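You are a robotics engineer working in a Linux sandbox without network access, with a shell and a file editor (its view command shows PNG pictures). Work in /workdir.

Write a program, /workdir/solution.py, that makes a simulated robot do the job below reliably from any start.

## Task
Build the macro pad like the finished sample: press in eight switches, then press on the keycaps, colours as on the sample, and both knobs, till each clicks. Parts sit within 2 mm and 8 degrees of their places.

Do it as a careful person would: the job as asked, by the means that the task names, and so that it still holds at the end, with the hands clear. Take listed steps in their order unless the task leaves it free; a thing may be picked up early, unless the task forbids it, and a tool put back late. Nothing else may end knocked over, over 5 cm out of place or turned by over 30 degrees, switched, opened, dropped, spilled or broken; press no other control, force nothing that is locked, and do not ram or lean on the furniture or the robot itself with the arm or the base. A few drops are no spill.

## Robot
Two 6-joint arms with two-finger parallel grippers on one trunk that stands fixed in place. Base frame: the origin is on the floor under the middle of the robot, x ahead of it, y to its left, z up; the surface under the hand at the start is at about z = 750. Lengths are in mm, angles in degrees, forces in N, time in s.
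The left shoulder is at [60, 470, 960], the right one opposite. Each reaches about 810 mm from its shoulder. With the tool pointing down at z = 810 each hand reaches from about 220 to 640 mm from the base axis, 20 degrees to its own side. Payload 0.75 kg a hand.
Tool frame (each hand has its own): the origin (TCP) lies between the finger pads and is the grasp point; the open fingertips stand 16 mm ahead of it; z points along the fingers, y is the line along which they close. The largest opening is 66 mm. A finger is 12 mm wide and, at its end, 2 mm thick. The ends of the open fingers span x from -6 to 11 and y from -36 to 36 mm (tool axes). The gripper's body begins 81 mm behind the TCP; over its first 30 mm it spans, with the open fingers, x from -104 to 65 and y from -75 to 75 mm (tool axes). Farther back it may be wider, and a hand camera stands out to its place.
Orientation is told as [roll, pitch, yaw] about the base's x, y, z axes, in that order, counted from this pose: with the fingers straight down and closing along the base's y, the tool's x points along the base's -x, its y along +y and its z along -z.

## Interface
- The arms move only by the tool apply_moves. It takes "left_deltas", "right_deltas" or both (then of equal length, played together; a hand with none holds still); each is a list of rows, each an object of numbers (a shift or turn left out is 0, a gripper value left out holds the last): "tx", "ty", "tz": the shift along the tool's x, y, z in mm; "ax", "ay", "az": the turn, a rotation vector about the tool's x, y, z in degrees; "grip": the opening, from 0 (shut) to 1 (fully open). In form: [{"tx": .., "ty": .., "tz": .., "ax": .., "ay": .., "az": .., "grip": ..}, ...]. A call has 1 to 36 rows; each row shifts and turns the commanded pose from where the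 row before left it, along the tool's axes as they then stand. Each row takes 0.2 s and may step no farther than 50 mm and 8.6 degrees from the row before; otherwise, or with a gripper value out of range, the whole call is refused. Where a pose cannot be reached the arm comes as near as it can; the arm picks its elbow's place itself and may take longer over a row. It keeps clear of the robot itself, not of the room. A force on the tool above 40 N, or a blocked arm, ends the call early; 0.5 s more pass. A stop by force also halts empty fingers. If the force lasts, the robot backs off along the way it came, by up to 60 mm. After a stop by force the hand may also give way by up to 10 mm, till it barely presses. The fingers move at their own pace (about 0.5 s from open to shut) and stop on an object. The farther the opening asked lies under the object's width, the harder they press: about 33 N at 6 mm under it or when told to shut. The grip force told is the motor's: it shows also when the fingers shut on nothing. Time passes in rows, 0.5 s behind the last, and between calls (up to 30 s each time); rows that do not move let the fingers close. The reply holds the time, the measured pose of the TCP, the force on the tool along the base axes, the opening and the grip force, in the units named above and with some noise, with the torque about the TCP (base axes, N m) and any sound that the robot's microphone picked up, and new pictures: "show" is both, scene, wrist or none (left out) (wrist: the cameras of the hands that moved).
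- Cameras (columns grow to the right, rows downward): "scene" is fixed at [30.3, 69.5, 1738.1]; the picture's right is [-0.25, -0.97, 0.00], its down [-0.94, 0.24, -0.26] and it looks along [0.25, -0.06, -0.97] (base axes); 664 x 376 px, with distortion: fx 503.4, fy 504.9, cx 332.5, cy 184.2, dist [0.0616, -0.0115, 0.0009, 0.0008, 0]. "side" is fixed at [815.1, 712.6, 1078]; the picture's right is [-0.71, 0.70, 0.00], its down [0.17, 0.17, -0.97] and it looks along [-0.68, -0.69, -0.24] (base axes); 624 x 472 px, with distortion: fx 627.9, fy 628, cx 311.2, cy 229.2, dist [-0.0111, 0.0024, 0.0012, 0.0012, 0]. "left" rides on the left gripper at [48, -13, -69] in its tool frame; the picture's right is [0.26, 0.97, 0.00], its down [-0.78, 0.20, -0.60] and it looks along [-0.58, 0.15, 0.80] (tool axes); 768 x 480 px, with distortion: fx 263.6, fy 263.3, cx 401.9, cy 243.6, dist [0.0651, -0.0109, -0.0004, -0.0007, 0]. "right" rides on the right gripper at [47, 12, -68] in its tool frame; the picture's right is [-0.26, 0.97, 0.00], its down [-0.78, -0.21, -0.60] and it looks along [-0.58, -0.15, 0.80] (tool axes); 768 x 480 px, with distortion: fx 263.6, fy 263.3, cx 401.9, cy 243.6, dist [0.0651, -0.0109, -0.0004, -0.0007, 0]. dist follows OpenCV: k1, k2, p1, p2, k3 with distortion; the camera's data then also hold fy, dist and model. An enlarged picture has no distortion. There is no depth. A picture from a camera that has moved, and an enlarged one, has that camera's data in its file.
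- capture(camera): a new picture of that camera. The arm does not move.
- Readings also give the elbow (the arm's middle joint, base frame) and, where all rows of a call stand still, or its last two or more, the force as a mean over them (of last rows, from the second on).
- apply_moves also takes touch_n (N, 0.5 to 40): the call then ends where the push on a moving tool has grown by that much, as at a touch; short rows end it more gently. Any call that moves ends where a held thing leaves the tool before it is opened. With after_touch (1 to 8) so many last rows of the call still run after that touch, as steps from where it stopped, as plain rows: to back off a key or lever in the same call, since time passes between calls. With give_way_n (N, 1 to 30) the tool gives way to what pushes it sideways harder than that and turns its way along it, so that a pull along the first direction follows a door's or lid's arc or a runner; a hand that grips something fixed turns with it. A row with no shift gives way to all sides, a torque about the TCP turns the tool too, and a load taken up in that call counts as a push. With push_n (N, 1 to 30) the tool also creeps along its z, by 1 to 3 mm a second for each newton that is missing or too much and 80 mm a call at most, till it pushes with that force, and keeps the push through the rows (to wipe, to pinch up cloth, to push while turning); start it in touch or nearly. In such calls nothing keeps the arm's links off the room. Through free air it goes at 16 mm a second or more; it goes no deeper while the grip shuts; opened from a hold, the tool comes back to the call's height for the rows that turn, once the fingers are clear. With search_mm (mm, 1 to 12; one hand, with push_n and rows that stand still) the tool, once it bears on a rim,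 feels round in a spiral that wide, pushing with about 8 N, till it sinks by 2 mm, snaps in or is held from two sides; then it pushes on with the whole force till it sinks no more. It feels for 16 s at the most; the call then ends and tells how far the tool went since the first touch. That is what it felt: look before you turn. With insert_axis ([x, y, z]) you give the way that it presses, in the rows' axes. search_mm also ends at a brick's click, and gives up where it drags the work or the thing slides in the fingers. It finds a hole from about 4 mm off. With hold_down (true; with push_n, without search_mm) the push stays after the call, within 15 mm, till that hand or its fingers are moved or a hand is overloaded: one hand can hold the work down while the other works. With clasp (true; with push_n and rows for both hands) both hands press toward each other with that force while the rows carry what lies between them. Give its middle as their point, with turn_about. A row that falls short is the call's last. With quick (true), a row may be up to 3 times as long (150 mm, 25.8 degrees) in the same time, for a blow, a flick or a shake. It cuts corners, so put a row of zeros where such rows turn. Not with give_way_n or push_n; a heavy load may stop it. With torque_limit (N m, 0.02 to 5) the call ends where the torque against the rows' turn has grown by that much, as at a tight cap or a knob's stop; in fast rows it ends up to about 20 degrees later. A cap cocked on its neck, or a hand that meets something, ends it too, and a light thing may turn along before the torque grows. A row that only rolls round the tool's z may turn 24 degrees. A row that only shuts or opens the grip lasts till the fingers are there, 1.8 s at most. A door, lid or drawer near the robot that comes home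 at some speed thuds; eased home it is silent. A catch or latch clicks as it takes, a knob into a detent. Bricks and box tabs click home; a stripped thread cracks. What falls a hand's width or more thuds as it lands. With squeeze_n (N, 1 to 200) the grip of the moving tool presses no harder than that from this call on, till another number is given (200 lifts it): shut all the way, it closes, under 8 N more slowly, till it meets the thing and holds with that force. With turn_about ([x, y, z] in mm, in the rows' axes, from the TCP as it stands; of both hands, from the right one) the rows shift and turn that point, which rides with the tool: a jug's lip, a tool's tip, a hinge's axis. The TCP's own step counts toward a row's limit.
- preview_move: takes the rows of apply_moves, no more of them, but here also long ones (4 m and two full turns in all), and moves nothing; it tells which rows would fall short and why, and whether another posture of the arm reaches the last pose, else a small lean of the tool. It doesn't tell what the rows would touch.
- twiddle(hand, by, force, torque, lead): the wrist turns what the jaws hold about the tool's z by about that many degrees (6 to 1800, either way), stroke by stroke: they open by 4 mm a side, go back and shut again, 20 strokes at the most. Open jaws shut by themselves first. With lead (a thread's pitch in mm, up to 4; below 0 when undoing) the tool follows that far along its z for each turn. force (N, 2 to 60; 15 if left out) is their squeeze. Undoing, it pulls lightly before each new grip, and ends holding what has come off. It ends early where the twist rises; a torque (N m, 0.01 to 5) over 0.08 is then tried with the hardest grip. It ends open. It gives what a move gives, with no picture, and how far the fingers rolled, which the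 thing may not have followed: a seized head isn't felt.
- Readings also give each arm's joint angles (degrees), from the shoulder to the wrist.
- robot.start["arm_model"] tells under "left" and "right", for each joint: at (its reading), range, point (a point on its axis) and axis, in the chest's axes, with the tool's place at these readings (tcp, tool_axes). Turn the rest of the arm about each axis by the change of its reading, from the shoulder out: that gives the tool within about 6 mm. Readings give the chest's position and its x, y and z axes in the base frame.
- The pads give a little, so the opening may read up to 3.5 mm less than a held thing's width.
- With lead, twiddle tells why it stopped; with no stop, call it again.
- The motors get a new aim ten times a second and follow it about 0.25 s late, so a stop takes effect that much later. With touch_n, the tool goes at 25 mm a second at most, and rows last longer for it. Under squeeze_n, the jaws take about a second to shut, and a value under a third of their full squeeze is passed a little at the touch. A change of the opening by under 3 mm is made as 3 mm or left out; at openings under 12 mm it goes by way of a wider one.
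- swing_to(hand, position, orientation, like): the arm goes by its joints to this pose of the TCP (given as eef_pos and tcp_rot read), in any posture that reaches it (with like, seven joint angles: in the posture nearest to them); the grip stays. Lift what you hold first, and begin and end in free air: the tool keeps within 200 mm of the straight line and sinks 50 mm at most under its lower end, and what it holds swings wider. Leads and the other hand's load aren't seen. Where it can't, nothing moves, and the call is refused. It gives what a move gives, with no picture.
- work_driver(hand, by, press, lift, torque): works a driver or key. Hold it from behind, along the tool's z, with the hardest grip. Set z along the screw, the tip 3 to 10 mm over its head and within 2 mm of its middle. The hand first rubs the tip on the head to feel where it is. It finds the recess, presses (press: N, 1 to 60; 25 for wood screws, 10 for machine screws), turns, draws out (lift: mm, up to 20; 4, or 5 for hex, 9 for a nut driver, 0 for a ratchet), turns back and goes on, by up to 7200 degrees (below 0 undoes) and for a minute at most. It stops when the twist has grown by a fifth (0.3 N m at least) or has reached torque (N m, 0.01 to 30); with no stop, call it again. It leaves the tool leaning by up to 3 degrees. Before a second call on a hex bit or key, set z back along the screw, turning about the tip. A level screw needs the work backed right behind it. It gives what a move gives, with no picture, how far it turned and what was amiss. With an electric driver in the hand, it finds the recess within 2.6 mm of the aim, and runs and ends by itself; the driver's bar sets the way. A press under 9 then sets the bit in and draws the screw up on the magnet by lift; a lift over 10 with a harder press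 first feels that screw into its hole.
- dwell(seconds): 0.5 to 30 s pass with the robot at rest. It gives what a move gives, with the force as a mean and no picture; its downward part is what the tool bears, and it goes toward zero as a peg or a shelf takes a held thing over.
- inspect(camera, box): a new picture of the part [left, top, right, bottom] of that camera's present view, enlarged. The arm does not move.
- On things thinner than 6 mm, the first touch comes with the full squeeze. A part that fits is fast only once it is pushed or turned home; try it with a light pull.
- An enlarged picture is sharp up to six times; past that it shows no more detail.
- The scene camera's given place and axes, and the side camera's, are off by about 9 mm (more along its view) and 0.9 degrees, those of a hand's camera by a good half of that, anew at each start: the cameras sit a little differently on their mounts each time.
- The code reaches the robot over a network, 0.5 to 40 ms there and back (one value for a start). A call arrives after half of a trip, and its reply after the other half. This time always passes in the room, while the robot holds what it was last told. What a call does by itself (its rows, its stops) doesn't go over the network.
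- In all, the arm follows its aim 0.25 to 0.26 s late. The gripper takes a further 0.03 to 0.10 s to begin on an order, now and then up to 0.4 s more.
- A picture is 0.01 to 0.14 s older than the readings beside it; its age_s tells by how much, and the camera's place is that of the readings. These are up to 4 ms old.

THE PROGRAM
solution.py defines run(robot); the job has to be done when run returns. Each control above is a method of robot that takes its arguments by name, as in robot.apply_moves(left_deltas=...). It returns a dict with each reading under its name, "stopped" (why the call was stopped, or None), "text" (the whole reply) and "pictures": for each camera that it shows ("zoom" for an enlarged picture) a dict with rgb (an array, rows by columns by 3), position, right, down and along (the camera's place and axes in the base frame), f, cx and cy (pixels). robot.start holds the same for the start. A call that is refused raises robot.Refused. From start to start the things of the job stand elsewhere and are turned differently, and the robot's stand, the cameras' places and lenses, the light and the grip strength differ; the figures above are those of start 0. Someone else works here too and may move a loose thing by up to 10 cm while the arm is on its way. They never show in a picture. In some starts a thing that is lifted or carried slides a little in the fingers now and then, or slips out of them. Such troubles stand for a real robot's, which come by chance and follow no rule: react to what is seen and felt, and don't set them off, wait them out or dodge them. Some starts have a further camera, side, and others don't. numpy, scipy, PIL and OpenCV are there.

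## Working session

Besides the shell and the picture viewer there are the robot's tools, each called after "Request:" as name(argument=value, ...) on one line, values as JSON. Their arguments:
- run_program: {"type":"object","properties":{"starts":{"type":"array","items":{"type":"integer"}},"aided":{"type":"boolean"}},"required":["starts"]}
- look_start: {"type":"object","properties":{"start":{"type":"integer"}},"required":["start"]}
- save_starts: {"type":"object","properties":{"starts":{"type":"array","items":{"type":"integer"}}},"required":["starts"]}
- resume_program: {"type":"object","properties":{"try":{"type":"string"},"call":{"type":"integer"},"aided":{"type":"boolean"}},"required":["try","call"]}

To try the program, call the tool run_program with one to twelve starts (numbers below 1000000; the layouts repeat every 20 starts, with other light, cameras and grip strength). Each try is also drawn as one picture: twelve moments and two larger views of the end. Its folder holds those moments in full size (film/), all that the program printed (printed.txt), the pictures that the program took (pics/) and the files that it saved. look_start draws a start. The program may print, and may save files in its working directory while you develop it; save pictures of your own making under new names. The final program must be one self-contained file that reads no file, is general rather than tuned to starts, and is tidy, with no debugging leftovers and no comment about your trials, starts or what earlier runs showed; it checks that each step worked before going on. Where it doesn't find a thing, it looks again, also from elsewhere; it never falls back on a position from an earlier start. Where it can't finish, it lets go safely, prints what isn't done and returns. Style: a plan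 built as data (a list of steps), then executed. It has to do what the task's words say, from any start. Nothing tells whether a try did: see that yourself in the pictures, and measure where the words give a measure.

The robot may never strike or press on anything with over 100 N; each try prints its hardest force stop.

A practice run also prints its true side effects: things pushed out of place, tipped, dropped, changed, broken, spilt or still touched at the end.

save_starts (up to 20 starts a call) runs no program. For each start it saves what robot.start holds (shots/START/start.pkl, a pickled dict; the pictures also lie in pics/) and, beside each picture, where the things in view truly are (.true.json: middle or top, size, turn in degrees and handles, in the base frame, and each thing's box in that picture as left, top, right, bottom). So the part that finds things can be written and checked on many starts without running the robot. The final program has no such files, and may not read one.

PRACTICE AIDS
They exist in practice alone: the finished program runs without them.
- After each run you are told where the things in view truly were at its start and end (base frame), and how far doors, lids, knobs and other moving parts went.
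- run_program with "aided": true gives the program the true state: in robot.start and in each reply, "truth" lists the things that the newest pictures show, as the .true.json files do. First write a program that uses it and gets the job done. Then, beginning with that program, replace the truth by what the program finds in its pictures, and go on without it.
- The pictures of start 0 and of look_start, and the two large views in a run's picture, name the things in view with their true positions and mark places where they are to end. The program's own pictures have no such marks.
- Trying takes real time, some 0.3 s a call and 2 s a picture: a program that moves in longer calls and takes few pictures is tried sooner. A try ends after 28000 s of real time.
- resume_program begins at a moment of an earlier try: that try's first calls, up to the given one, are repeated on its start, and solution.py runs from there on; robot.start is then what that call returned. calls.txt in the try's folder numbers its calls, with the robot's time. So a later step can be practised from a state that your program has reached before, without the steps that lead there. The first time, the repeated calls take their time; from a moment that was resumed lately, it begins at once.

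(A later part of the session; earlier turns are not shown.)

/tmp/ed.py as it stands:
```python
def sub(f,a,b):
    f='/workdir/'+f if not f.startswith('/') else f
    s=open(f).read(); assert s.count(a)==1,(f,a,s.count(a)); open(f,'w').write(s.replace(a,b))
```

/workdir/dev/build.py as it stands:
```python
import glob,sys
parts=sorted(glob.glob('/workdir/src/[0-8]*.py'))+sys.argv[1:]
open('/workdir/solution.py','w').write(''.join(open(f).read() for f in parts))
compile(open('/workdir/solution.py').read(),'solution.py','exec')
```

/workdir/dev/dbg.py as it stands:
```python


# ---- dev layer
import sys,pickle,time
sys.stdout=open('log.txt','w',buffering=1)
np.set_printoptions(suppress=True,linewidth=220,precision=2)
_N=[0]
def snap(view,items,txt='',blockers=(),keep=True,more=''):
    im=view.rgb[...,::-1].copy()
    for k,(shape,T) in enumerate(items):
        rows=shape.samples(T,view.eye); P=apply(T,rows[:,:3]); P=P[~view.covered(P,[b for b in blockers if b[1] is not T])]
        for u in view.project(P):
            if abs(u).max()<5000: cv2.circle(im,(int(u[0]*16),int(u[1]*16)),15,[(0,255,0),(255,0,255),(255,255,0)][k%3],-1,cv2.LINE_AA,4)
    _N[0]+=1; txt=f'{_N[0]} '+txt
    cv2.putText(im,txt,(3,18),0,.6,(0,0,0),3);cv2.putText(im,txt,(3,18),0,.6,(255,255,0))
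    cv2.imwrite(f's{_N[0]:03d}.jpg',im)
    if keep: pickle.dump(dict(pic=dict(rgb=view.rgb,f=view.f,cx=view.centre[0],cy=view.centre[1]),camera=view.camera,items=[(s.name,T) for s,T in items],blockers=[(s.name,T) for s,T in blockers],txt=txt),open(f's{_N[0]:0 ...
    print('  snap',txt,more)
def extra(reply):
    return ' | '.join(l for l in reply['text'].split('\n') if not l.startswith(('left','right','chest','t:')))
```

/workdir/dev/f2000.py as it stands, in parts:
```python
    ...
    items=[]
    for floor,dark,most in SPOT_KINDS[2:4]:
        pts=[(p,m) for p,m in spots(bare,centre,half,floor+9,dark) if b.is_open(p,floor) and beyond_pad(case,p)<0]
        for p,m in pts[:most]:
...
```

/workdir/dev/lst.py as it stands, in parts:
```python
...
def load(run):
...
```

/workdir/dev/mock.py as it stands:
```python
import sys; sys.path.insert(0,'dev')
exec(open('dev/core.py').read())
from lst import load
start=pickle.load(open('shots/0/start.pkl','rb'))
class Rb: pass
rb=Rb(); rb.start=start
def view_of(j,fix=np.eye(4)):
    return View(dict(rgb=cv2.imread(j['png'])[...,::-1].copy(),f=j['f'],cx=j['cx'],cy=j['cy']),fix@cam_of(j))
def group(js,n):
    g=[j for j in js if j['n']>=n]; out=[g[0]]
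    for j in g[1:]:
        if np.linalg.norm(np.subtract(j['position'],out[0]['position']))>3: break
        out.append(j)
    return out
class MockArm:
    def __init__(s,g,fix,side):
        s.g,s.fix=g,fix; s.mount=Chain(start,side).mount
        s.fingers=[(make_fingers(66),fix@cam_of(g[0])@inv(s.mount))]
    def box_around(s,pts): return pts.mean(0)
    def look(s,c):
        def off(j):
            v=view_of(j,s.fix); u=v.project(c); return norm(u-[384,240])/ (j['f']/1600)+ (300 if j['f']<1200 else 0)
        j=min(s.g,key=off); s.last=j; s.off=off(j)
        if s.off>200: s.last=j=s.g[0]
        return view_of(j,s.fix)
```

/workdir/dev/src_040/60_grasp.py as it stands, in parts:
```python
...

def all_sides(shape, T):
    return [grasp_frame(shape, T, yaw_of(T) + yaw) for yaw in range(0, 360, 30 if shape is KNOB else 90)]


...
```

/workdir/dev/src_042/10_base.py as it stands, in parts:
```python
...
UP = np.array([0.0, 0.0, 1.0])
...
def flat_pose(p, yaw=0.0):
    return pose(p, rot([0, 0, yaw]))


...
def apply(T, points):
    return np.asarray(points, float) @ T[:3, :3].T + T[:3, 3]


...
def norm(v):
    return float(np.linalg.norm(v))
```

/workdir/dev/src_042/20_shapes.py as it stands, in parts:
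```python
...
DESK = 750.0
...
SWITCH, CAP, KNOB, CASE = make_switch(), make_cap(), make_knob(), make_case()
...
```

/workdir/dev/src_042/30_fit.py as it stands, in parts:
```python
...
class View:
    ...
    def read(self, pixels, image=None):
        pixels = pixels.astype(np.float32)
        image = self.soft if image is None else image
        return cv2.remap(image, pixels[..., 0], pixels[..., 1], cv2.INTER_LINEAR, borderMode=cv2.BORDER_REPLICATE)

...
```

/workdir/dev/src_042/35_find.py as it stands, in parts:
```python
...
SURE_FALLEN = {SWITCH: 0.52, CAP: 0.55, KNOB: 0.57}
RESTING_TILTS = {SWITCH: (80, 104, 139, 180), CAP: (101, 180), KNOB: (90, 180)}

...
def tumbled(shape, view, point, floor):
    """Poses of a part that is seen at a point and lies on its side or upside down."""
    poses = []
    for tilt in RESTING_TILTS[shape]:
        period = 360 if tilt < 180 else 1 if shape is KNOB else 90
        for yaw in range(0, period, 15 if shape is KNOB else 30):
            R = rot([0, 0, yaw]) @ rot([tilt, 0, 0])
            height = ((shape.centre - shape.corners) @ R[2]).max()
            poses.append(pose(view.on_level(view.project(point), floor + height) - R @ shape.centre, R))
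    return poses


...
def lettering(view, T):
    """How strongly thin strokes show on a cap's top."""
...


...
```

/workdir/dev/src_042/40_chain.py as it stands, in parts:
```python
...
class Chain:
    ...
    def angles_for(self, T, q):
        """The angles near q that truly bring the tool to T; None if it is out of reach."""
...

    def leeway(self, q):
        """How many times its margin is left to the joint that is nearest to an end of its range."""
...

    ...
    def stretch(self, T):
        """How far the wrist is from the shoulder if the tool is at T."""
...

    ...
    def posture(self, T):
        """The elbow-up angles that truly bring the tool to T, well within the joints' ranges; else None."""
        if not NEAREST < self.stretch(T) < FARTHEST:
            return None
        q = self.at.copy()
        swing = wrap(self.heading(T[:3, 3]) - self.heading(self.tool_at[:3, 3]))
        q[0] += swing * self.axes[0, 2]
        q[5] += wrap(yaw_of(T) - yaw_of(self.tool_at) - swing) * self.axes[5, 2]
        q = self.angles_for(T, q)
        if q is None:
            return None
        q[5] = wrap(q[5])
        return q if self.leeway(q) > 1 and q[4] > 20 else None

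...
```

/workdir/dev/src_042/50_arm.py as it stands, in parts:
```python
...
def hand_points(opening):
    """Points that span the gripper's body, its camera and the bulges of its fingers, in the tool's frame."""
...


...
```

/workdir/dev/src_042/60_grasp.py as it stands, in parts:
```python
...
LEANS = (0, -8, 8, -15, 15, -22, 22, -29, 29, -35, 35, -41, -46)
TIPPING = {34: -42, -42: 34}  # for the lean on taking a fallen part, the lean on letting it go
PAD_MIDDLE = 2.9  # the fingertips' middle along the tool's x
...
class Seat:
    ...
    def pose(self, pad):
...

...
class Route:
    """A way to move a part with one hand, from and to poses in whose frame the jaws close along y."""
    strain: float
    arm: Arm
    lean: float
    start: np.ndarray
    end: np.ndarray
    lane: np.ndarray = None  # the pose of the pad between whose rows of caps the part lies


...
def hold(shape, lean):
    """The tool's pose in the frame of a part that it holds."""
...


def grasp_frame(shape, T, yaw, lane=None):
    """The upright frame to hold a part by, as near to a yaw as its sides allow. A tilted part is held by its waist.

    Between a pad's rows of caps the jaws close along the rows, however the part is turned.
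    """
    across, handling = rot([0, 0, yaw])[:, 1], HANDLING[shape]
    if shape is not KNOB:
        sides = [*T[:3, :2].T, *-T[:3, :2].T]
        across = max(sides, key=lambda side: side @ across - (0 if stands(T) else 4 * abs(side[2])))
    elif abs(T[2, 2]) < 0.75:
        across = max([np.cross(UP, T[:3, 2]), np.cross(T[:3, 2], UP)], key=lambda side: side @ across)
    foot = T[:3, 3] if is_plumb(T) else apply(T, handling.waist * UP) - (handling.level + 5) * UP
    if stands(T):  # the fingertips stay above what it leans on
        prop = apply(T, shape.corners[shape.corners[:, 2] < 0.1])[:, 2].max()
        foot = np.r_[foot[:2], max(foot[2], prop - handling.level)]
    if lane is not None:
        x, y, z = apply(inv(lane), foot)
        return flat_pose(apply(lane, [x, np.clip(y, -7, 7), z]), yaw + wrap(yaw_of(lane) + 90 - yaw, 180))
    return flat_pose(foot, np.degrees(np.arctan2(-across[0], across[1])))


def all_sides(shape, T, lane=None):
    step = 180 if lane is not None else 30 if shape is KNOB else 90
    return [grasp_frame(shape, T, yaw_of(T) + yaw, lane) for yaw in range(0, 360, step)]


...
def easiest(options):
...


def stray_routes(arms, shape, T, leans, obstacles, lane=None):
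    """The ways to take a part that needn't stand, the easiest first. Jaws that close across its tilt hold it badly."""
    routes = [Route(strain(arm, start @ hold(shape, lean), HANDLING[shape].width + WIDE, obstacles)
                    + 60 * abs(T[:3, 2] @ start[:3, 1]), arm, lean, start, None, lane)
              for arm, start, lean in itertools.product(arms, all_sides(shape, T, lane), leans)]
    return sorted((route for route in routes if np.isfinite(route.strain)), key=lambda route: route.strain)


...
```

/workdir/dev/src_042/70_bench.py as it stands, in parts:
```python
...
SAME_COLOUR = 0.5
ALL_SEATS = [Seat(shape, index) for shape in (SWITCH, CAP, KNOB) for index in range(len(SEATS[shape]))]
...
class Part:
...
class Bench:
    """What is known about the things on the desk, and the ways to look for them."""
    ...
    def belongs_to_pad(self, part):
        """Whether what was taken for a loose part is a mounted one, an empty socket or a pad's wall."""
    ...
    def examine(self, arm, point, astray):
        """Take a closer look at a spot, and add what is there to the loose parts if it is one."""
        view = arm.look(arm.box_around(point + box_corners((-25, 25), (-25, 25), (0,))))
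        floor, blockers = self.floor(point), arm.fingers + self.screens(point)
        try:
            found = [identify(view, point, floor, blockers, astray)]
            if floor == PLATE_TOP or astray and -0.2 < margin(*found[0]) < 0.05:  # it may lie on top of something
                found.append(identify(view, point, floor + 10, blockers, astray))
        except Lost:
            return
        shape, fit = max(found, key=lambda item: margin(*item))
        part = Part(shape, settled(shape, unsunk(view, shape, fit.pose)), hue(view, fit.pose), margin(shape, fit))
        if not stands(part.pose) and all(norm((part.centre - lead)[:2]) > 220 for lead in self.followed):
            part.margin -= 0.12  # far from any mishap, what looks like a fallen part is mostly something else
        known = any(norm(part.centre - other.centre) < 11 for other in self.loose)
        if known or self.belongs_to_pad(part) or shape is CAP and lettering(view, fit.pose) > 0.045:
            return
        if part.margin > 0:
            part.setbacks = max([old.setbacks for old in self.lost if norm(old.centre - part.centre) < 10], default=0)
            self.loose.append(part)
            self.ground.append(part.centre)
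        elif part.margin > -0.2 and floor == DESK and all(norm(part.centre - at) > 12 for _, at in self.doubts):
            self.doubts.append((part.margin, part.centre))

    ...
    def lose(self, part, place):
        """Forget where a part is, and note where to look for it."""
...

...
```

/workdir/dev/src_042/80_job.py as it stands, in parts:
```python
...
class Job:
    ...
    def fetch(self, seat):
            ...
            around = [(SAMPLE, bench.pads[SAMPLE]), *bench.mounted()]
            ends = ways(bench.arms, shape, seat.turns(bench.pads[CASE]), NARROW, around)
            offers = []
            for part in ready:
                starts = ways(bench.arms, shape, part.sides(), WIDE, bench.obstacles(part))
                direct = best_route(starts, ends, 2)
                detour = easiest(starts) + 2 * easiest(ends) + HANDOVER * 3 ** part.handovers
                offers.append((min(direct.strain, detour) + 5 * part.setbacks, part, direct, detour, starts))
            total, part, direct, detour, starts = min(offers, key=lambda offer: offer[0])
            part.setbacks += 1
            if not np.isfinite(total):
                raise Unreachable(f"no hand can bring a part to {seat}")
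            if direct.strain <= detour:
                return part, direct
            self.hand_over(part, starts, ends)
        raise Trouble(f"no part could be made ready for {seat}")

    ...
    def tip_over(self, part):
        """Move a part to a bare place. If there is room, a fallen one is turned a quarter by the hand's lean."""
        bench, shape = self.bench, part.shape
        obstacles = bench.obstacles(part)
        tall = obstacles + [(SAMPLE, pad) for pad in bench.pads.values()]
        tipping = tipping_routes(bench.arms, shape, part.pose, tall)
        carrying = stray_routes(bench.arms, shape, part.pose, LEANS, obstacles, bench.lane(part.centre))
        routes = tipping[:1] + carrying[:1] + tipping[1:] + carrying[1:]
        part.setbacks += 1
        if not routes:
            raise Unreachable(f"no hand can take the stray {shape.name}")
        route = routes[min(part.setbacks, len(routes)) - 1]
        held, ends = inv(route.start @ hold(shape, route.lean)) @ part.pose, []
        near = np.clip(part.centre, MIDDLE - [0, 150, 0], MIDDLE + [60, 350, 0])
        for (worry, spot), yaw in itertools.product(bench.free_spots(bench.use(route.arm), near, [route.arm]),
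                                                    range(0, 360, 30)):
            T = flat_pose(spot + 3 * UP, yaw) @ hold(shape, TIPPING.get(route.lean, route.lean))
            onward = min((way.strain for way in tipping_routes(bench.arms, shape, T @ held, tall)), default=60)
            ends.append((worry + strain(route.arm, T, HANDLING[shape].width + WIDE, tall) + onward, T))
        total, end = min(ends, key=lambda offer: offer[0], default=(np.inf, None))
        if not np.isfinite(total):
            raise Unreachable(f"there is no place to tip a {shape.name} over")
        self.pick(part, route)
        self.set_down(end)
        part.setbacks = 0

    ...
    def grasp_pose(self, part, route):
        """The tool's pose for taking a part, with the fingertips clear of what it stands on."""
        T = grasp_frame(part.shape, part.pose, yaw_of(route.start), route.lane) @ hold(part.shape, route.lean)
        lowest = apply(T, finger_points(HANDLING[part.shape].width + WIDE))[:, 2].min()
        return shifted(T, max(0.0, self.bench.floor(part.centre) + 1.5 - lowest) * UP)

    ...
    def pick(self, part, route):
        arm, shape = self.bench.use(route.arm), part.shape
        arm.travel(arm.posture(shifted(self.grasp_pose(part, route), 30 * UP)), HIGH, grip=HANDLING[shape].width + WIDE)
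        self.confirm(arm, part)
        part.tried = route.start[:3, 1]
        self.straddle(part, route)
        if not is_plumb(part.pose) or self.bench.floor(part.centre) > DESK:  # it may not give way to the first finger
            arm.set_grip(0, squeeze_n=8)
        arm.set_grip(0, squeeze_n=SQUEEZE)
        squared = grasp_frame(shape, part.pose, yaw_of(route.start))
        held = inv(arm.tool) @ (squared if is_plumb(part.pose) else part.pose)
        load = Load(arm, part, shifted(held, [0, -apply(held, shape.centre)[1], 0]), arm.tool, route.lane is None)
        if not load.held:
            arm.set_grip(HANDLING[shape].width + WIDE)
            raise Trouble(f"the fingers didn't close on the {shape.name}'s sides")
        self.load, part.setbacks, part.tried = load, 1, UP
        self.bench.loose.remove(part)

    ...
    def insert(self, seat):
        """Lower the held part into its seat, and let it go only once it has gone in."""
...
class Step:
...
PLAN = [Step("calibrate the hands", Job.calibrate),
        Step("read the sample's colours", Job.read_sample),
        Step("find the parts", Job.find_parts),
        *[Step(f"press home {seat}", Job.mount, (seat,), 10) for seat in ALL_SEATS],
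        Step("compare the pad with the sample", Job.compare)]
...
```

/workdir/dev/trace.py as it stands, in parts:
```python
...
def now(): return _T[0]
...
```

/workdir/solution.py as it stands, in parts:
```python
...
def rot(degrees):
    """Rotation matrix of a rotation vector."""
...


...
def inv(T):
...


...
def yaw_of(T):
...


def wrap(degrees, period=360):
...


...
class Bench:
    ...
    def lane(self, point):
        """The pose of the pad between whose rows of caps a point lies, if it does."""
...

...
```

View /workdir/dev/o.png

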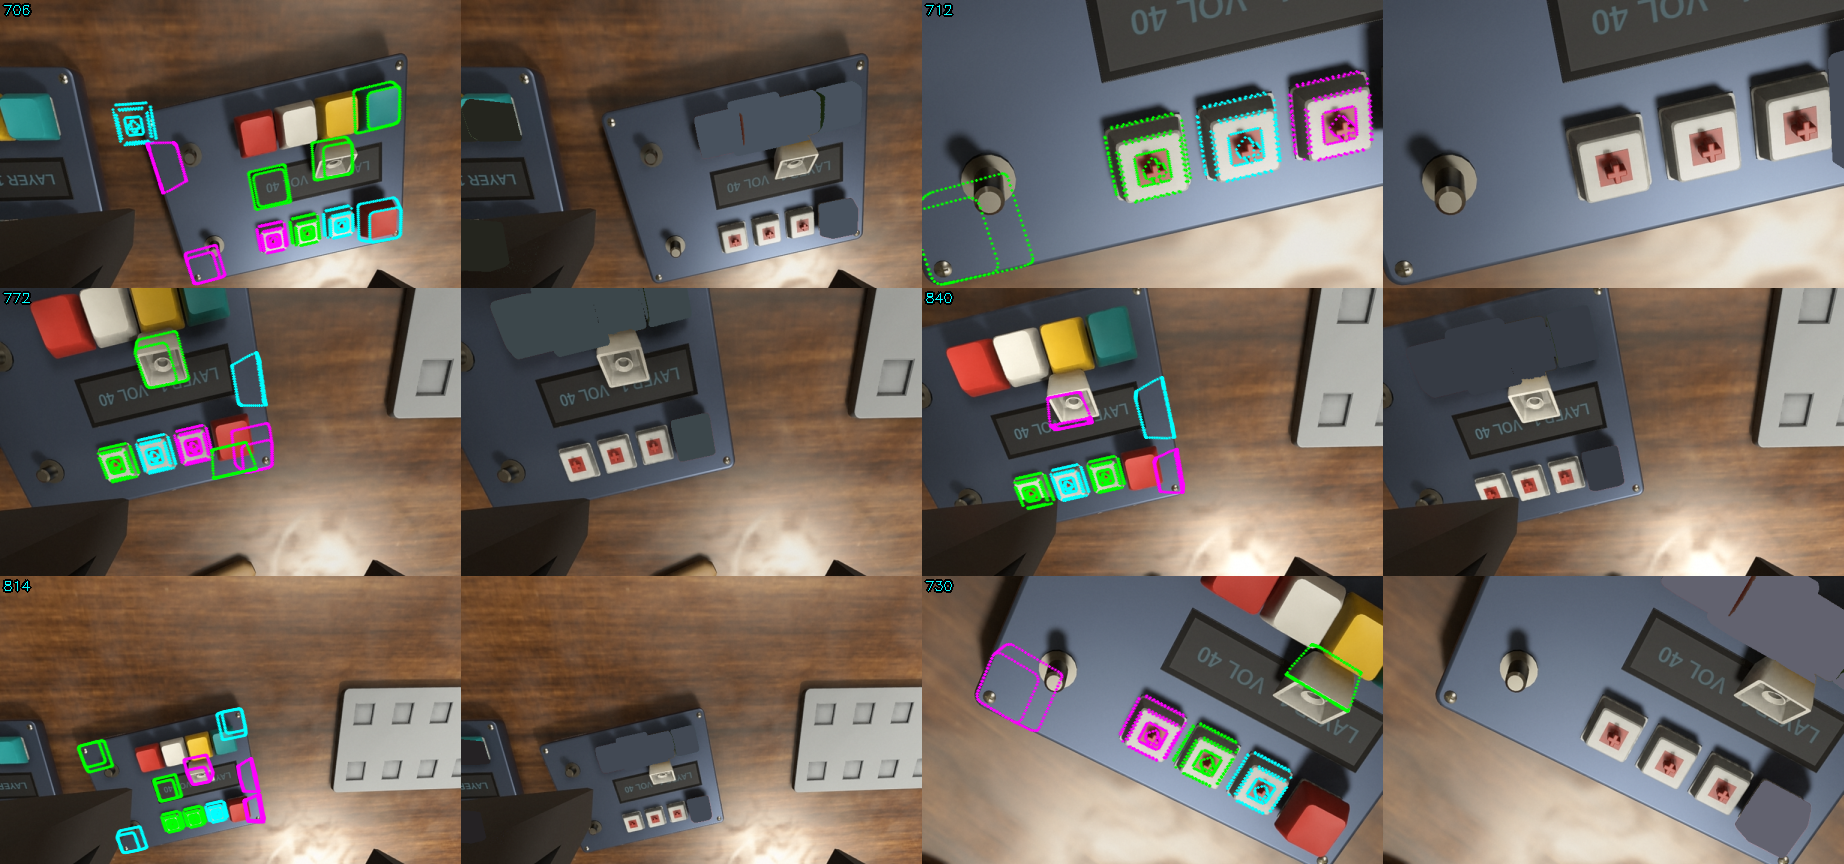

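```bash
cd /workdir && cat > /tmp/e.py <<'EOF'
from ed import sub
sub('src/35_find.py','CAP: (101, 180), KNOB: (90, 180)}','CAP: (101, 152, 180), KNOB: (90, 152, 180)}')
sub('src/35_find.py','''lies on its side or upside down."""''','''lies on its side or upside down, maybe leaning on something."""''')
sub('src/35_find.py','''for yaw in range(0, period, 15 if shape is KNOB else 30):''','''for yaw in range(0, period, 15 if shape is KNOB and tilt == 90 else 30):''')
sub('src/70_bench.py','''        if known or self.belongs_to_pad(part) or shape is CAP and lettering(view, fit.pose) > 0.045:
            return
''','''        if known or self.belongs_to_pad(part):
            return
        odd = np.linalg.norm(self.colours - part.colour, axis=1).min() > (SAME_COLOUR if floor == DESK else 0.33)
        if shape is CAP and (odd or lettering(view, fit.pose) > 0.045):
            return
''')
sub('src/70_bench.py','''            part.setbacks = max([old.setbacks for old in self.lost if norm(old.centre - part.centre) < 10], default=0)
''','''            part.setbacks = max([0] + [old.setbacks for old in self.lost if norm((old.centre - part.centre)[:2]) < 13])
''')
EOF
PYTHONPATH=dev python3 /tmp/e.py && sed -i 's/for floor,dark,most in SPOT_KINDS\[2:4\]:/for floor,dark,most in SPOT_KINDS[2:4]:/; s/if b.is_open(p,floor) and beyond_pad(case,p)<0\]/if b.is_open(p,floor) and beyond_pad(case,p)<0 and (norm(apply(inv(case),p)[:2]-[-23,-8])<8 or floor>770)]/' dev/f2000.py && (python3 dev/f2000.py 706 730 772 840 814 855 | grep -v "^sample" | cut -c1-150) ; python3 - <<'EOF'
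import sys; sys.path.insert(0,'dev')
exec(open('dev/mock.py').read())
rb.start=pickle.load(open('shots/1/start.pkl','rb'))
b=Bench(rb); L=b.arms[0]
print('shoulder',L.chain.shoulder)
import inspect
T=flat_pose([682,74,750],-45)
for lean in (35,41,46,-35,-41,-46,-50,-55):
    out=[]
    for f in all_sides(SWITCH,T):
        G=f@hold(SWITCH,lean); out.append((round(L.chain.stretch(G)),round(apply(G,hand_points(30))[:-8,2].min()-DESK),L.chain.posture(G) is not None))
    print(lean,out)
EOF
sed -n '/def stretch/,/def posture/p' src/40_chain.py
```

```text
== group 706 fit 0.75 [ 6.   9.6 -1.2  3.9 -1.7 -0.9]
  spot 768.0 [-25.  -8.   9.] 0.23 pic 711 -> cap m 0.24 v 0.91 [-22. -10.  11.] tilt 129 ADDED [ 0.11 -0.23]
  spot 784.17 [-40.  24.  25.] 0.22 pic 706 -> cap m -0.02 v 1.00 [-37.  20.  31.] tilt 4  [ 0.99 -0.1 ]
  spot 784.17 [-36. -29.  25.] 0.11 pic 706 -> cap m -0.02 v 0.54 [-44. -27.  12.] tilt 2  [-1.   -0.02]
== group 730 fit 0.74 [10.  14.1 -1.8  3.4 -1.9 -0.4]
  spot 768.0 [-25.  -8.   9.] 0.21 pic 731 -> cap m 0.06 v 0.84 [-22. -11.  12.] tilt 130 ADDED [ 0.12 -0.22]
  spot none [-40.  25.  25.]
== group 772 fit 0.64 [ 2.1 10.4 -6.1  3.2  0.1 -1.4]
  spot 768.0 [-22.  -8.   9.] 0.27 pic 772 -> cap m 0.01 v 0.89 [-23. -10.  13.] tilt 149 ADDED [ 0.11 -0.2 ]
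  spot 784.17 [-51.  34.  25.] 0.16 pic 779 -> cap m 0.04 v 1.00 [-42.  34.  27.] tilt 101  [-0.23  0.21]
== group 840 fit 0.62 [ 1.7 10.1 -6.6  3.5 -0.3 -1.4]
  spot 768.0 [-22.  -8.   9.] 0.32 pic 843 -> cap m 0.05 v 0.90 [-23. -10.  12.] tilt 132 ADDED [ 0.11 -0.17]
== group 814 fit 0.68 [ 6.6 16.6 -5.3  3.4 -1.  -0.8]
  spot 768.0 [-23.  -8.   9.] 0.27 pic 819 -> cap m -0.03 v 0.84 [-23. -12.  14.] tilt 145  [ 0.14 -0.22]
  spot 784.17 [-54.  28.  25.] 0.18 pic 822 -> cap m -0.10 v 1.00 [-57.  23.  30.] tilt 96  [-0.21  0.2 ]
== group 855 fit 0.62 [ 7.2 13.8 -3.6  7.5  0.3 -0.4]
  spot 768.0 [-21.  -7.   9.] 0.27 pic 855 -> cap m 0.12 v 1.00 [-19. -10.  16.] tilt 130 ADDED [ 0.1  -0.19]
shoulder [ 60.09 470.09 960.  ]
35 [(859, 25, False), (774, 25, False), (618, 25, False), (721, 25, False)]
41 [(877, 10, False), (781, 10, False), (602, 10, False), (721, 10, False)]
46 [(891, -2, False), (787, -2, False), (590, -2, False), (722, -2, False)]
-35 [(623, 32, False), (721, 32, False), (854, 32, False), (772, 32, False)]
-41 [(606, 23, False), (721, 23, False), (872, 23, False), (779, 23, False)]
-46 [(593, 15, False), (722, 15, False), (886, 15, False), (786, 15, False)]
-50 [(584, 8, False), (722, 8, False), (897, 8, False), (790, 8, False)]
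-55 [(575, 0, False), (724, 0, False), (910, 0, False), (797, 0, False)]
    def stretch(self, T):
        """How far the wrist is from the shoulder if the tool is at T."""
        return norm(apply(inv(self.foot) @ T @ inv(self.tool_at), self.points[4]) - self.shoulder)

    def heading(self, point):
        """The direction from the shoulder to a point, seen from above."""
        return float(np.degrees(np.arctan2(point[1] - self.shoulder[1], point[0] - self.shoulder[0])))

    def posture(self, T):
```

```bash
cd /workdir && cat > /tmp/e.py <<'EOF'
from ed import sub
sub('src/35_find.py','CAP: (101, 152, 180), KNOB: (90, 152, 180)}','CAP: (101, 142, 180), KNOB: (90, 142, 180)}')
sub('src/60_grasp.py','''    lane: np.ndarray = None  # the pose of the pad between whose rows of caps the part lies
''','''    offset: np.ndarray = None  # of the grasp from the part's middle, if it can't be taken squarely by its sides
''')
sub('src/60_grasp.py','''def grasp_frame(shape, T, yaw, lane=None):''','''def grasp_frame(shape, T, yaw, offset=None):''')
sub('src/60_grasp.py','''    Between a pad's rows of caps the jaws close along the rows, however the part is turned.
''','''    A frame with an offset keeps the yaw, however the part is turned.
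''')
sub('src/60_grasp.py','''    if lane is not None:
        x, y, z = apply(inv(lane), foot)
        return flat_pose(apply(lane, [x, np.clip(y, -7, 7), z]), yaw + wrap(yaw_of(lane) + 90 - yaw, 180))
''','''    if offset is not None:
        return flat_pose(foot + offset, yaw)
''')
sub('src/60_grasp.py','''def all_sides(shape, T, lane=None):
    step = 180 if lane is not None else 30 if shape is KNOB else 90
    return [grasp_frame(shape, T, yaw_of(T) + yaw, lane) for yaw in range(0, 360, step)]
''','''def all_sides(shape, T):
    return [grasp_frame(shape, T, yaw_of(T) + yaw) for yaw in range(0, 360, 30 if shape is KNOB else 90)]
''')
sub('src/60_grasp.py','''def stray_routes(arms, shape, T, leans, obstacles, lane=None):
    """The ways to take a part that needn't stand, the easiest first. Jaws that close across its tilt hold it badly."""
''','''def stray_routes(arms, shape, T, leans, obstacles, yaws=(), offset=None):
    """The ways to take a part that needn't stand, the easiest first. Jaws that close across its tilt hold it badly."""
    starts = [grasp_frame(shape, T, yaw, offset) for yaw in yaws] or all_sides(shape, T)
''')
sub('src/60_grasp.py','''arm, lean, start, None, lane)
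              for arm, start, lean in itertools.product(arms, all_sides(shape, T, lane), leans)]
    return sorted((route for route in routes if np.isfinite(route.strain)), key=lambda route: route.strain)
''','''arm, lean, start, None, offset)
              for arm, start, lean in itertools.product(arms, starts, leans)]
    return sorted((route for route in routes if np.isfinite(route.strain)), key=lambda route: route.strain)


def lane_routes(arms, shape, T, pad, obstacles):
    """Between a pad's rows of caps the jaws have to close along the rows, and not too near to either."""
    y = apply(inv(pad) @ T, shape.centre)[1]
    yaws = [yaw_of(pad) - 90, yaw_of(pad) + 90]
    return stray_routes(arms, shape, T, LEANS, obstacles, yaws, (np.clip(y, -6.5, 6.5) - y) * pad[:3, 1])


def far_routes(arms, shape, T, obstacles):
    """At the end of its reach a hand comes straight on, leans as far as it can, and takes a part by its near top."""
    arm = min(arms, key=lambda arm: norm(T[:3, 3] - arm.chain.shoulder))
    heading = arm.chain.heading(T[:3, 3])
    return stray_routes([arm], shape, T, (-35, -41, -46, -49), obstacles, [heading], rot([0, 0, heading]) @ [-3, 0, 3])
''')
sub('src/80_job.py','''        carrying = stray_routes(bench.arms, shape, part.pose, LEANS, obstacles, bench.lane(part.centre))
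''','''        if bench.lane(part.centre) is None:
            carrying = (stray_routes(bench.arms, shape, part.pose, LEANS, obstacles)
                        or far_routes(bench.arms, shape, part.pose, obstacles))
        else:
            carrying = lane_routes(bench.arms, shape, part.pose, bench.lane(part.centre), obstacles)
''')
sub('src/80_job.py','''yaw_of(route.start), route.lane)''','''yaw_of(route.start), route.offset)''')
sub('src/80_job.py','''arm.tool, route.lane is None)''','''arm.tool, route.offset is None)''')
sub('src/80_job.py','''            total, part, direct, detour, starts = min(offers, key=lambda offer: offer[0])
            part.setbacks += 1
''','''            total, part, direct, detour, starts = min(offers, key=lambda offer: offer[0])
            if not np.isfinite(easiest(starts)):
                self.tip_over(part)
                continue
            part.setbacks += 1
''')
EOF
PYTHONPATH=dev python3 /tmp/e.py && python3 dev/build.py && awk 'length>120' solution.py; python3 - <<'EOF'
import sys; sys.path.insert(0,'dev')
exec(open('dev/mock.py').read())
rb.start=pickle.load(open('shots/1/start.pkl','rb'))
b=Bench(rb); L=b.arms[0]
for sh in (SWITCH,CAP,KNOB):
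  for x in (682,692,700):
    T=flat_pose([x,74,750],-45)
    print(sh.name,x,[(r.lean,round(r.strain),round(L.chain.stretch(r.start@hold(sh,r.lean)))) for r in far_routes(b.arms,sh,T,[])],len(stray_routes(b.arms,sh,T,LEANS,[])))
EOF
grep -n "inspect" runs/042_start2000/calls.txt | sed -n '330,345p' | tr '\n' ' '; echo; python3 - <<'EOF'
import sys; sys.path.insert(0,'dev')
from lst import *
for run,ns in (('042_start2000',(690,701,706)),('042_start2001',(681,687,700,720))):
    js=load(run); calls=[l.split() for l in open(f'runs/{run}/calls.txt') if 'inspect' in l]
    for j,c in zip(js,calls):
        if ns[0]-8<=j['n']<=ns[-1]: print(run,j['n'],c[:2],j['at'][:2].round(),round(j['dist']))
EOF
```

```text
switch 682 [] 0
switch 692 [] 0
switch 700 [] 0
cap 682 [] 0
cap 692 [] 0
cap 700 [] 0
knob 682 [] 0
knob 692 [] 0
knob 700 [] 0
776:776 926.9 s inspect 777:777 927.2 s inspect 778:778 927.4 s inspect 780:780 929.0 s inspect 781:781 929.4 s inspect 782:782 929.6 s inspect 783:783 929.8 s inspect 786:786 932.9 s inspect 787:787 933.0 s inspect 788:788 934.1 s inspect 789:789 937.1 s inspect 790:790 939.9 s inspect 791:791 940.6 s inspect 792:792 941.3 s inspect 794:794 945.5 s inspect 795:795 945.6 s inspect 
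042_start2000 682 ['632', '748.5'] [ 294. -101.] 127
042_start2000 684 ['634', '750.4'] [ 294. -100.] 111
042_start2000 688 ['638', '753.4'] [ 295. -100.] 103
042_start2000 693 ['643', '762.0'] [544.  93.] 386
042_start2000 694 ['644', '762.4'] [390.  87.] 341
042_start2000 695 ['645', '762.6'] [386. -87.] 384
042_start2000 696 ['646', '762.9'] [387. -17.] 357
042_start2000 697 ['647', '763.1'] [357. 296.] 396
042_start2000 699 ['649', '764.7'] [557. -63.] 417
042_start2000 700 ['650', '765.0'] [376. 115.] 344
042_start2000 701 ['651', '765.3'] [385. -61.] 336
042_start2000 702 ['652', '765.5'] [387.  21.] 330
042_start2000 706 ['655', '768.3'] [384.  76.] 204
042_start2001 681 ['631', '688.8'] [534.  50.] 115
042_start2001 686 ['636', '694.6'] [516.  36.] 146
042_start2001 687 ['637', '694.8'] [531.  52.] 143
042_start2001 696 ['645', '707.1'] [668.  34.] 420
042_start2001 697 ['646', '707.4'] [494.  37.] 332
042_start2001 698 ['647', '707.6'] [ 494. -167.] 413
042_start2001 699 ['648', '707.9'] [470. 225.] 351
042_start2001 701 ['650', '709.6'] [ 712. -164.] 475
042_start2001 702 ['651', '709.9'] [490.  38.] 311
042_start2001 703 ['652', '710.1'] [ 494. -143.] 327
042_start2001 705 ['654', '711.9'] [663.  32.] 415
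042_start2001 706 ['655', '712.2'] [493.  37.] 328
042_start2001 707 ['656', '712.4'] [ 495. -165.] 410
042_start2001 708 ['657', '712.6'] [471. 225.] 349
042_start2001 710 ['659', '714.6'] [ 709. -165.] 474
042_start2001 711 ['660', '714.9'] [488.  35.] 310
042_start2001 712 ['661', '715.1'] [ 493. -143.] 327
042_start2001 714 ['663', '716.8'] [664.  34.] 417
042_start2001 715 ['664', '717.1'] [493.  37.] 330
042_start2001 716 ['665', '717.4'] [ 496. -167.] 413
042_start2001 717 ['666', '717.6'] [470. 225.] 349
042_start2001 719 ['668', '719.5'] [ 704. -158.] 466
042_start2001 720 ['669', '719.8'] [488.  41.] 307
```

```bash
cd /workdir && python3 - <<'EOF'
import sys; sys.path.insert(0,'dev')
exec(open('dev/mock.py').read())
rb.start=pickle.load(open('shots/1/start.pkl','rb'))
b=Bench(rb); L=b.arms[0]; c=L.chain
print(c.range, norm(c.points[2]-c.points[1])+norm(c.points[4]-c.points[2]))
T=flat_pose([682,74,750],-45); h=c.heading(T[:3,3])
for yaw,lean in ((h,-41),(h,-46),(h,-49),(h+180,35),(h+180,38),(h+180,41)):
    G=grasp_frame(SWITCH,T,yaw,rot([0,0,h])@[-3,0,3])@hold(SWITCH,lean)
    q=c.at.copy(); swing=wrap(c.heading(G[:3,3])-c.heading(c.tool_at[:3,3])); q[0]+=swing*c.axes[0,2]; q[5]+=wrap(yaw_of(G)-yaw_of(c.tool_at)-swing)*c.axes[5,2]
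    q=c.angles_for(G,q)
    print(lean,round(c.stretch(G)),q,None if q is None else c.leeway(q),apply(G,hand_points(30))[:-8,2].min()-DESK)
for p in ([699,213],[667,303],[658,197]):
    T=flat_pose([*p,750],0); h=c.heading(T[:3,3])
    print(p,[(r.lean,round(r.strain)) for r in far_routes(b.arms,SWITCH,T,[])],[(r.lean,round(r.strain)) for r in stray_routes(b.arms,SWITCH,T,LEANS,[])][:3])
EOF
```

```text
[[-175.  175.]
 [-104.   70.]
 [   2.  178.]
 [-175.  175.]
 [-105.  126.]
 [-175.  175.]] 605.8766819364095
-41 599 [32.48 73.48 28.77  0.01 36.8  -0.06] -1.3911308934893327 25.54359741011774
-46 586 [32.48 68.76 40.91  0.01 24.37 -0.06] 0.49442389995026587 17.549756614967464
-49 579 [32.48 67.21 45.79  0.01 18.05 -0.06] 1.11652991633095 12.709160694800062
35 612 None None 27.510309431860605
38 603 [ 32.49  76.14  22.72  -0.    43.09 179.96] -2.4579282291764857 20.201138764167467
41 594 [ 32.49  71.57  33.43  -0.    33.95 179.96] -0.6289908575390996 12.85441422747624
[699, 213] [(-35, 15), (-41, 21)] [(35, 17), (-35, 20), (-41, 23)]
[667, 303] [] [(-22, 4), (-15, 6), (22, 7)]
[658, 197] [(-35, 13)] [(29, 9), (-29, 10), (22, 13)]
```

```bash
cd /workdir && cat > /tmp/e.py <<'EOF'
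from ed import sub
sub('src/40_chain.py','and q[4] > 20 else','and q[4] > 12 else')
sub('src/60_grasp.py','(-35, -41, -46, -49), obstacles, [heading], rot([0, 0, heading]) @ [-3, 0, 3])','FAR_LEANS, obstacles, [heading], rot([0, 0, heading]) @ [-3, 0, 4])')
sub('src/60_grasp.py','''TIPPING = {''','''FAR_LEANS = (-35, -41, -46, -49, -51)
TIPPING = {''')
sub('src/80_job.py','flat_pose(spot + 3 * UP, yaw)','flat_pose(spot + 4 * UP, yaw)')
EOF
PYTHONPATH=dev python3 /tmp/e.py && python3 - <<'EOF'
import sys; sys.path.insert(0,'dev')
exec(open('dev/mock.py').read())
rb.start=pickle.load(open('shots/1/start.pkl','rb'))
b=Bench(rb); L=b.arms[0]
for sh in (SWITCH,CAP,KNOB):
  for x in (675,682,692,700):
    T=flat_pose([x,74,750],-45)
    print(sh.name,x,[(r.lean,round(r.strain),round(L.chain.stretch(r.start@hold(sh,r.lean)))) for r in far_routes(b.arms,sh,T,[])],len(stray_routes(b.arms,sh,T,LEANS,[])))
EOF
cat > dev/exp16.py <<'EOF'

# ---- dev: resume with some seats filled
CAP_T=1e9; CAP_R=8
def _prefill(s):
    b=s.bench
    n=7 if b.pads[CASE][0,3]>460 else 13
    for seat in ALL_SEATS[:n]: b.filled[seat]=Part(seat.shape,seat.pose(b.pads[CASE]),np.zeros(2),1)
    PLAN[-1].arguments=(ALL_SEATS[n],)
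    global CAP_T; CAP_T=now()+420
    if n==13:
        b.lose(Part(CAP,flat_pose([385,76,750]),b.colours[5],1),[385,76,790])
    else: b.leads.append(np.array([640,90,757.]))
    _lack=b.lacking
    b.lacking=lambda seats:_lack([x for x in seats if x==ALL_SEATS[n]])
PLAN[:]=PLAN[:2]+[Step('prefill',_prefill),Step('mount',Job.mount,(),6)]
EOF
python3 dev/build.py dev/dbg.py dev/trace.py dev/exp16.py; sed -n '640,644p' runs/042_start2000/calls.txt;  sed -n '640,645p' runs/042_start2001/calls.txt
```

```text
switch 675 [(-46, 36, 580), (-49, 38, 573), (-51, 41, 568)] 0
switch 682 [(-49, 41, 578), (-51, 43, 574)] 0
switch 692 [] 0
switch 700 [] 0
cap 675 [(-46, 36, 580), (-49, 38, 573)] 0
cap 682 [(-49, 42, 579)] 0
cap 692 [] 0
cap 700 [] 0
knob 675 [(-46, 35, 580), (-49, 38, 572), (-51, 40, 568)] 0
knob 682 [(-49, 41, 578), (-51, 43, 574)] 0
knob 692 [] 0
knob 700 [] 0
640 758.1 s apply_moves
641 758.9 s swing_to
642 762.0 s apply_moves
643 762.0 s inspect
644 762.4 s inspect
640 699.0 s apply_moves
641 699.9 s apply_moves
642 700.8 s apply_moves
643 702.3 s apply_moves
644 707.1 s apply_moves
645 707.1 s inspect
```

```bash
cd /workdir && python3 - <<'EOF'
import pickle,json,numpy as np
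s=pickle.load(open('shots/0/start.pkl','rb'))
am=json.loads(json.dumps(s['arm_model'],default=lambda a:np.asarray(a).tolist()))
open('dev/exp16.py','a').write(f'''
_AM={am!r}
_run0=run
class _R:
    def __init__(s,robot):
        s._r=robot; st=dict(robot.start); print('start keys',list(st)); pics={{}}
        rep=robot.dwell(seconds=0.5); st.update(rep)
        for side in ('left','right'): pics.update(robot.capture(camera=side)['pictures'])
        st['pictures']=pics; st.setdefault('arm_model',_AM); s.start=st
    def __getattr__(s,n): return getattr(s._r,n)
def run(robot): _run0(_R(robot))
''')
EOF
python3 dev/build.py dev/dbg.py dev/trace.py dev/exp16.py; tail -12 dev/trace.py | cut -c1-200
```

```text
_t=[0]
wrap_(Arm,'sink',before=lambda s,*a:_t.__setitem__(0,_calls[0]),after=lambda r,s,point,level:print(f'     sank {apply(s.tool,point)[2]-level:.2f} in {_calls[0]-_t[0]}'))
def _lu(r,s,point,spot,height,slacks):
    p=apply(s.tool,point); print(f'     lined miss {(p+(p[2]-spot[2])*s.drop(point)-spot)[:2].round(2)} h {p[2]-spot[2]:.1f} tries {(now()-_t[0])/1.7:.1f} stretch {s.chain.stretch(s.tool):.0f} tilt {a
wrap_(Arm,'line_up',before=lambda s,*a:_t.__setitem__(0,now()),after=_lu)
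wrap_(Bench,'free_spots',after=lambda r,s,*a:print('spots',[(round(float(w),1),p[:2].round().tolist()) for w,p in r]))
_run=run
def run(robot):
    try: _run(robot)
    except Capped: print('CAPPED')
    except Exception: print(traceback.format_exc()); raise
    print('END t',now(),'calls',_calls[0],'clicks',_J[0].bench.clicks)
```

Request:
resume_program(try="042_start2001", call=644)

```text
start 2001: the program ran to its end; ended at 1215 s after 384 calls; force stops 0; side effects: none; picture: runs/043_start2001/film.png
truly, at the start (base frame, mm): macro pad case middle [505.0, 42.0, 765.0], turned -92.0 degrees; key switch middle [609.0, 232.0, 758.0], turned -176.0 degrees; red blank keycap middle [468.0, -247.0, 755.0], turned -120.0 degrees; key switch middle [596.0, -28.0, 758.0], turned -116.0 degrees; white blank keycap middle [474.0, -291.0, 755.0], turned 139.0 degrees; key switch middle [422.0, 10.0, 758.0], turned -102.0 degrees; teal blank keycap middle [420.0, -297.0, 755.0], turned 58.0 degrees; key switch middle [332.0, 64.0, 758.0], turned -79.0 degrees; yellow blank keycap middle [414.0, 69.0, 755.0], turned -178.0 degrees; key switch middle [604.0, 112.0, 758.0], turned -44.0 degrees; teal blank keycap middle [395.0, -191.0, 760.0], turned 143.0 degrees; key switch middle [375.0, -83.0, 763.0], turned 36.0 degrees; yellow blank keycap middle [376.0, 156.0, 755.0], turned 47.0 degrees; key switch middle [484.0, 322.0, 758.0], turned 123.0 degrees; white blank keycap middle [385.0, 7.0, 755.0], turned 132.0 degrees; key switch middle [345.0, 105.0, 758.0], turned 170.0 degrees
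truly, at the end (base frame, mm): macro pad case middle [505.0, 42.0, 765.0], turned -92.0 degrees; key switch middle [533.0, 87.0, 771.0], turned 88.0 degrees; red blank keycap middle [468.0, -247.0, 755.0], turned -120.0 degrees; key switch middle [532.0, 49.0, 771.0], turned 178.0 degrees; white blank keycap middle [474.0, -291.0, 755.0], turned 139.0 degrees; key switch middle [478.0, 31.0, 771.0], turned 178.0 degrees; teal blank keycap middle [420.0, -297.0, 755.0], turned 58.0 degrees; key switch middle [479.0, 88.0, 771.0], turned 178.0 degrees; yellow blank keycap middle [414.0, 69.0, 755.0], turned -178.0 degrees; key switch middle [714.0, 69.0, 758.0], turned -72.0 degrees; teal blank keycap middle [394.0, -187.0, 760.0], turned 145.0 degrees; key switch middle [533.0, 68.0, 771.0], turned -1.0 degrees; yellow blank keycap middle [376.0, 156.0, 755.0], turned 47.0 degrees; key switch middle [478.0, 50.0, 771.0], turned 178.0 degrees; white blank keycap middle [385.0, 7.0, 755.0], turned 132.0 degrees; key switch middle [479.0, 69.0, 771.0], turned -92.0 degrees
```

Request:
resume_program(try="042_start2000", call=642)

```text
start 2000: the program ran to its end; ended at 847 s after 109 calls; force stops 0; side effects: none; picture: runs/044_start2000/film.png
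truly, at the start (base frame, mm): macro pad case middle [411.0, 113.0, 765.0], turned -81.0 degrees; key switch middle [257.0, 90.0, 758.0], turned 14.0 degrees; red blank keycap middle [359.0, -159.0, 755.0], turned 97.0 degrees; key switch middle [248.0, 283.0, 758.0], turned -62.0 degrees; white blank keycap middle [293.0, -94.0, 760.0], turned -177.0 degrees; key switch middle [467.0, 324.0, 758.0], turned 106.0 degrees; teal blank keycap middle [286.0, -225.0, 755.0], turned 29.0 degrees; key switch middle [494.0, 133.0, 758.0], turned 38.0 degrees; yellow blank keycap middle [290.0, 239.0, 755.0], turned 11.0 degrees; key switch middle [441.0, 219.0, 758.0], turned 11.0 degrees; teal blank keycap middle [260.0, 46.0, 755.0], turned 175.0 degrees; key switch middle [310.0, 357.0, 758.0], turned 115.0 degrees; yellow blank keycap middle [351.0, -203.0, 755.0], turned -147.0 degrees; key switch middle [256.0, 432.0, 758.0], turned 20.0 degrees; white blank keycap middle [357.0, 214.0, 755.0], turned -72.0 degrees; key switch middle [226.0, 379.0, 758.0], turned 21.0 degrees
truly, at the end (base frame, mm): macro pad case middle [408.0, 115.0, 765.0], turned -79.0 degrees; key switch middle [373.0, 154.0, 771.0], turned 101.0 degrees; red blank keycap middle [426.0, 165.0, 779.0], turned -170.0 degrees; key switch middle [426.0, 165.0, 771.0], turned 11.0 degrees; white blank keycap middle [394.0, 136.0, 777.0], turned 9.0 degrees; key switch middle [384.0, 98.0, 771.0], turned 11.0 degrees; teal blank keycap middle [286.0, -225.0, 755.0], turned 29.0 degrees; key switch middle [377.0, 136.0, 771.0], turned 102.0 degrees; yellow blank keycap middle [377.0, 136.0, 779.0], turned -79.0 degrees; key switch middle [380.0, 117.0, 771.0], turned -79.0 degrees; teal blank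 keycap middle [373.0, 154.0, 779.0], turned 102.0 degrees; key switch middle [433.0, 127.0, 771.0], turned -169.0 degrees; yellow blank keycap middle [351.0, -203.0, 755.0], turned -147.0 degrees; key switch middle [430.0, 146.0, 771.0], turned -169.0 degrees; white blank keycap middle [380.0, 117.0, 779.0], turned -169.0 degrees; key switch middle [437.0, 109.0, 771.0], turned 101.0 degrees
```

```bash
cd /workdir; cut -c1-175 runs/044_start2000/log.txt | grep -v "snap.*cal " | tail -12; echo; cut -c1-175 runs/043_start2001/log.txt | grep -vE "snap.* (cal|id|spots)|^scan" | sed -n '5,75p'
```

```text
start keys ['stopped', 'text', 't', 'left_eef_pos', 'left_tcp_rot', 'left_ft_force', 'left_torque', 'left_opening', 'left_gripper_force', 'left_joint angles', 'left_elbow', 'r
   resync left 0.0 travel
   resync left 767.3 travel
calibrate the hands: the case and the sample weren't both found
RECOVER t 788.0 call 35 [(array([524., 261., 997.]), 0.0), (array([ 263., -466., 1006.]), 66.0)]
   resync left 793.1 travel
calibrate the hands: the case and the sample weren't both found
RECOVER t 815.7 call 70 [(array([526., 262., 998.]), 0.0), (array([ 263., -466., 1006.]), 66.0)]
   resync left 820.8 travel
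calibrate the hands: the case and the sample weren't both found
Not done: calibrate the hands; read the sample's colours; prefill; mount
END t 847.0 calls 106 clicks 0

   resync right 742.7 travel
   resync right 754.4 travel
calibrated right t 774.2 n 8 misfit 2.6 [-0.01 -0.06 -0.09 -0.91 -2.62  3.2  -3.12  5.31 -9.11  0.36 -0.22  0.43]
pads {'case': '[513.2  44.3 768. ] yaw -92 tilt 0', 'sample': '[ 511.5 -144.5  768. ] yaw -90 tilt 0'} frame [ 4.    1.36  0.    0.    0.   -0.45]
colours [[-1.0, -0.05], [0.23, -0.97], [0.01, -0.14], [0.99, -0.14], [0.99, -0.14], [0.0, -0.12], [-1.0, -0.04], [0.22, -0.97]]
   resync left 791.6 travel
spots [(44.0, [453.0, 125.0])]
PICK switch [688.5  76.6 752.6] yaw 45 tilt 0 by left lean -46 yaw -32 strain 38.1 t 795.3 call 88
  snap 23 confirm switch 0.71 v1.00 [690.5  76.3 750.6] yaw 45 tilt 0 moved [ 2.  -0.3 -2.  -0.1  0.1  0.2] t 798.5
  snap 24 straddle switch 0.64 v1.00 [691.1  75.7 751.2] yaw 45 tilt 0 moved [ 0.6 -0.6  0.6 -0.2 -0.  -0.2] t 800.6
     lined miss [-0.92  0.06] h 1.7 tries 2.1 stretch 586 tilt 46 lag [[0.0, 0.5, 0.2], [0.1, 0.2, 0.2]]
     sank 0.62 in 1
  snap 25 straddle switch 0.61 v1.00 [690.4  76.4 750.9] yaw 45 tilt 0 moved [-0.7  0.7 -0.2 -0.2 -0.1  0.2] t 806.5
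   resync left 807.9 go
     lined miss [0.07 1.17] h 3.3 tries 1.1 stretch 586 tilt 46 lag [[0.0, 0.6, 0.2], [0.0, 0.2, 0.2]]
     sank -1.13 in 3
  snap 26 straddle switch 0.63 v1.00 [690.3  76.3 750.7] yaw 45 tilt 0 moved [-0.  -0.2 -0.3 -0.2 -0.   0.1] t 813.6
mount: the fingers didn't close on the switch's sides
RECOVER t 816.5 call 107 [(array([681.,  83., 773.]), 29.9), (array([ 270., -469., 1006.]), 65.8)]
  snap 27 LOST PAD 
   resync left 818.2 travel
FOUND PAD [513.   43.7 768. ] yaw -92 tilt 0
  snap 28 LOST PAD 
FOUND PAD [ 512.2 -144.2  768. ] yaw -90 tilt 0
spots [(45.9, [451.0, 124.0])]
PICK switch [690.3  76.3 750.7] yaw 45 tilt 0 by left lean -51 yaw -32 strain 42.6 t 826.4 call 123
  snap 29 confirm switch 0.18 v1.00 [714.3  71.8 746.1] yaw 13 tilt 4 moved [ 24.   -4.5  -4.6  -3.5   2.  -31.9] t 829.6
mount: the switch isn't where it was seen
RECOVER t 829.6 call 125 [(array([681.,  82., 802.]), 29.9), (array([ 270., -469., 1006.]), 65.8)]
  snap 30 LOST PAD 
   resync left 831.4 travel
FOUND PAD [513.1  43.9 768. ] yaw -92 tilt 0
  snap 31 LOST PAD 
FOUND PAD [ 511.6 -144.2  768. ] yaw -90 tilt 0
mount: no hand can take the stray switch
RECOVER t 840.4 call 141 [(array([634., 114., 858.]), 66.1), (array([ 270., -469., 1006.]), 65.8)]
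  snap 34 LOST PAD 
FOUND PAD [513.1  44.  768. ] yaw -92 tilt 0
  snap 35 LOST PAD 
FOUND PAD [ 511.9 -144.1  768. ] yaw -90 tilt 0
mount: no hand can take the stray switch
RECOVER t 845.7 call 153 [(array([417., -49., 974.]), 66.1), (array([ 270., -469., 1006.]), 65.8)]
  snap 36 LOST PAD 
FOUND PAD [513.1  43.7 768. ] yaw -92 tilt 0
  snap 37 LOST PAD 
FOUND PAD [ 512.  -144.3  768. ] yaw -90 tilt 0
mount: no hand can take the stray switch
RECOVER t 850.8 call 164 [(array([416., -49., 973.]), 66.1), (array([ 270., -469., 1006.]), 65.8)]
  snap 38 LOST PAD 
FOUND PAD [513.   43.7 768. ] yaw -92 tilt 0
  snap 39 LOST PAD 
FOUND PAD [ 512.1 -144.2  768. ] yaw -90 tilt 0
   resync left 1035.8 travel
   resync left 1085.4 travel
CAPPED
END t 1214.9 calls 381 clicks 0
```

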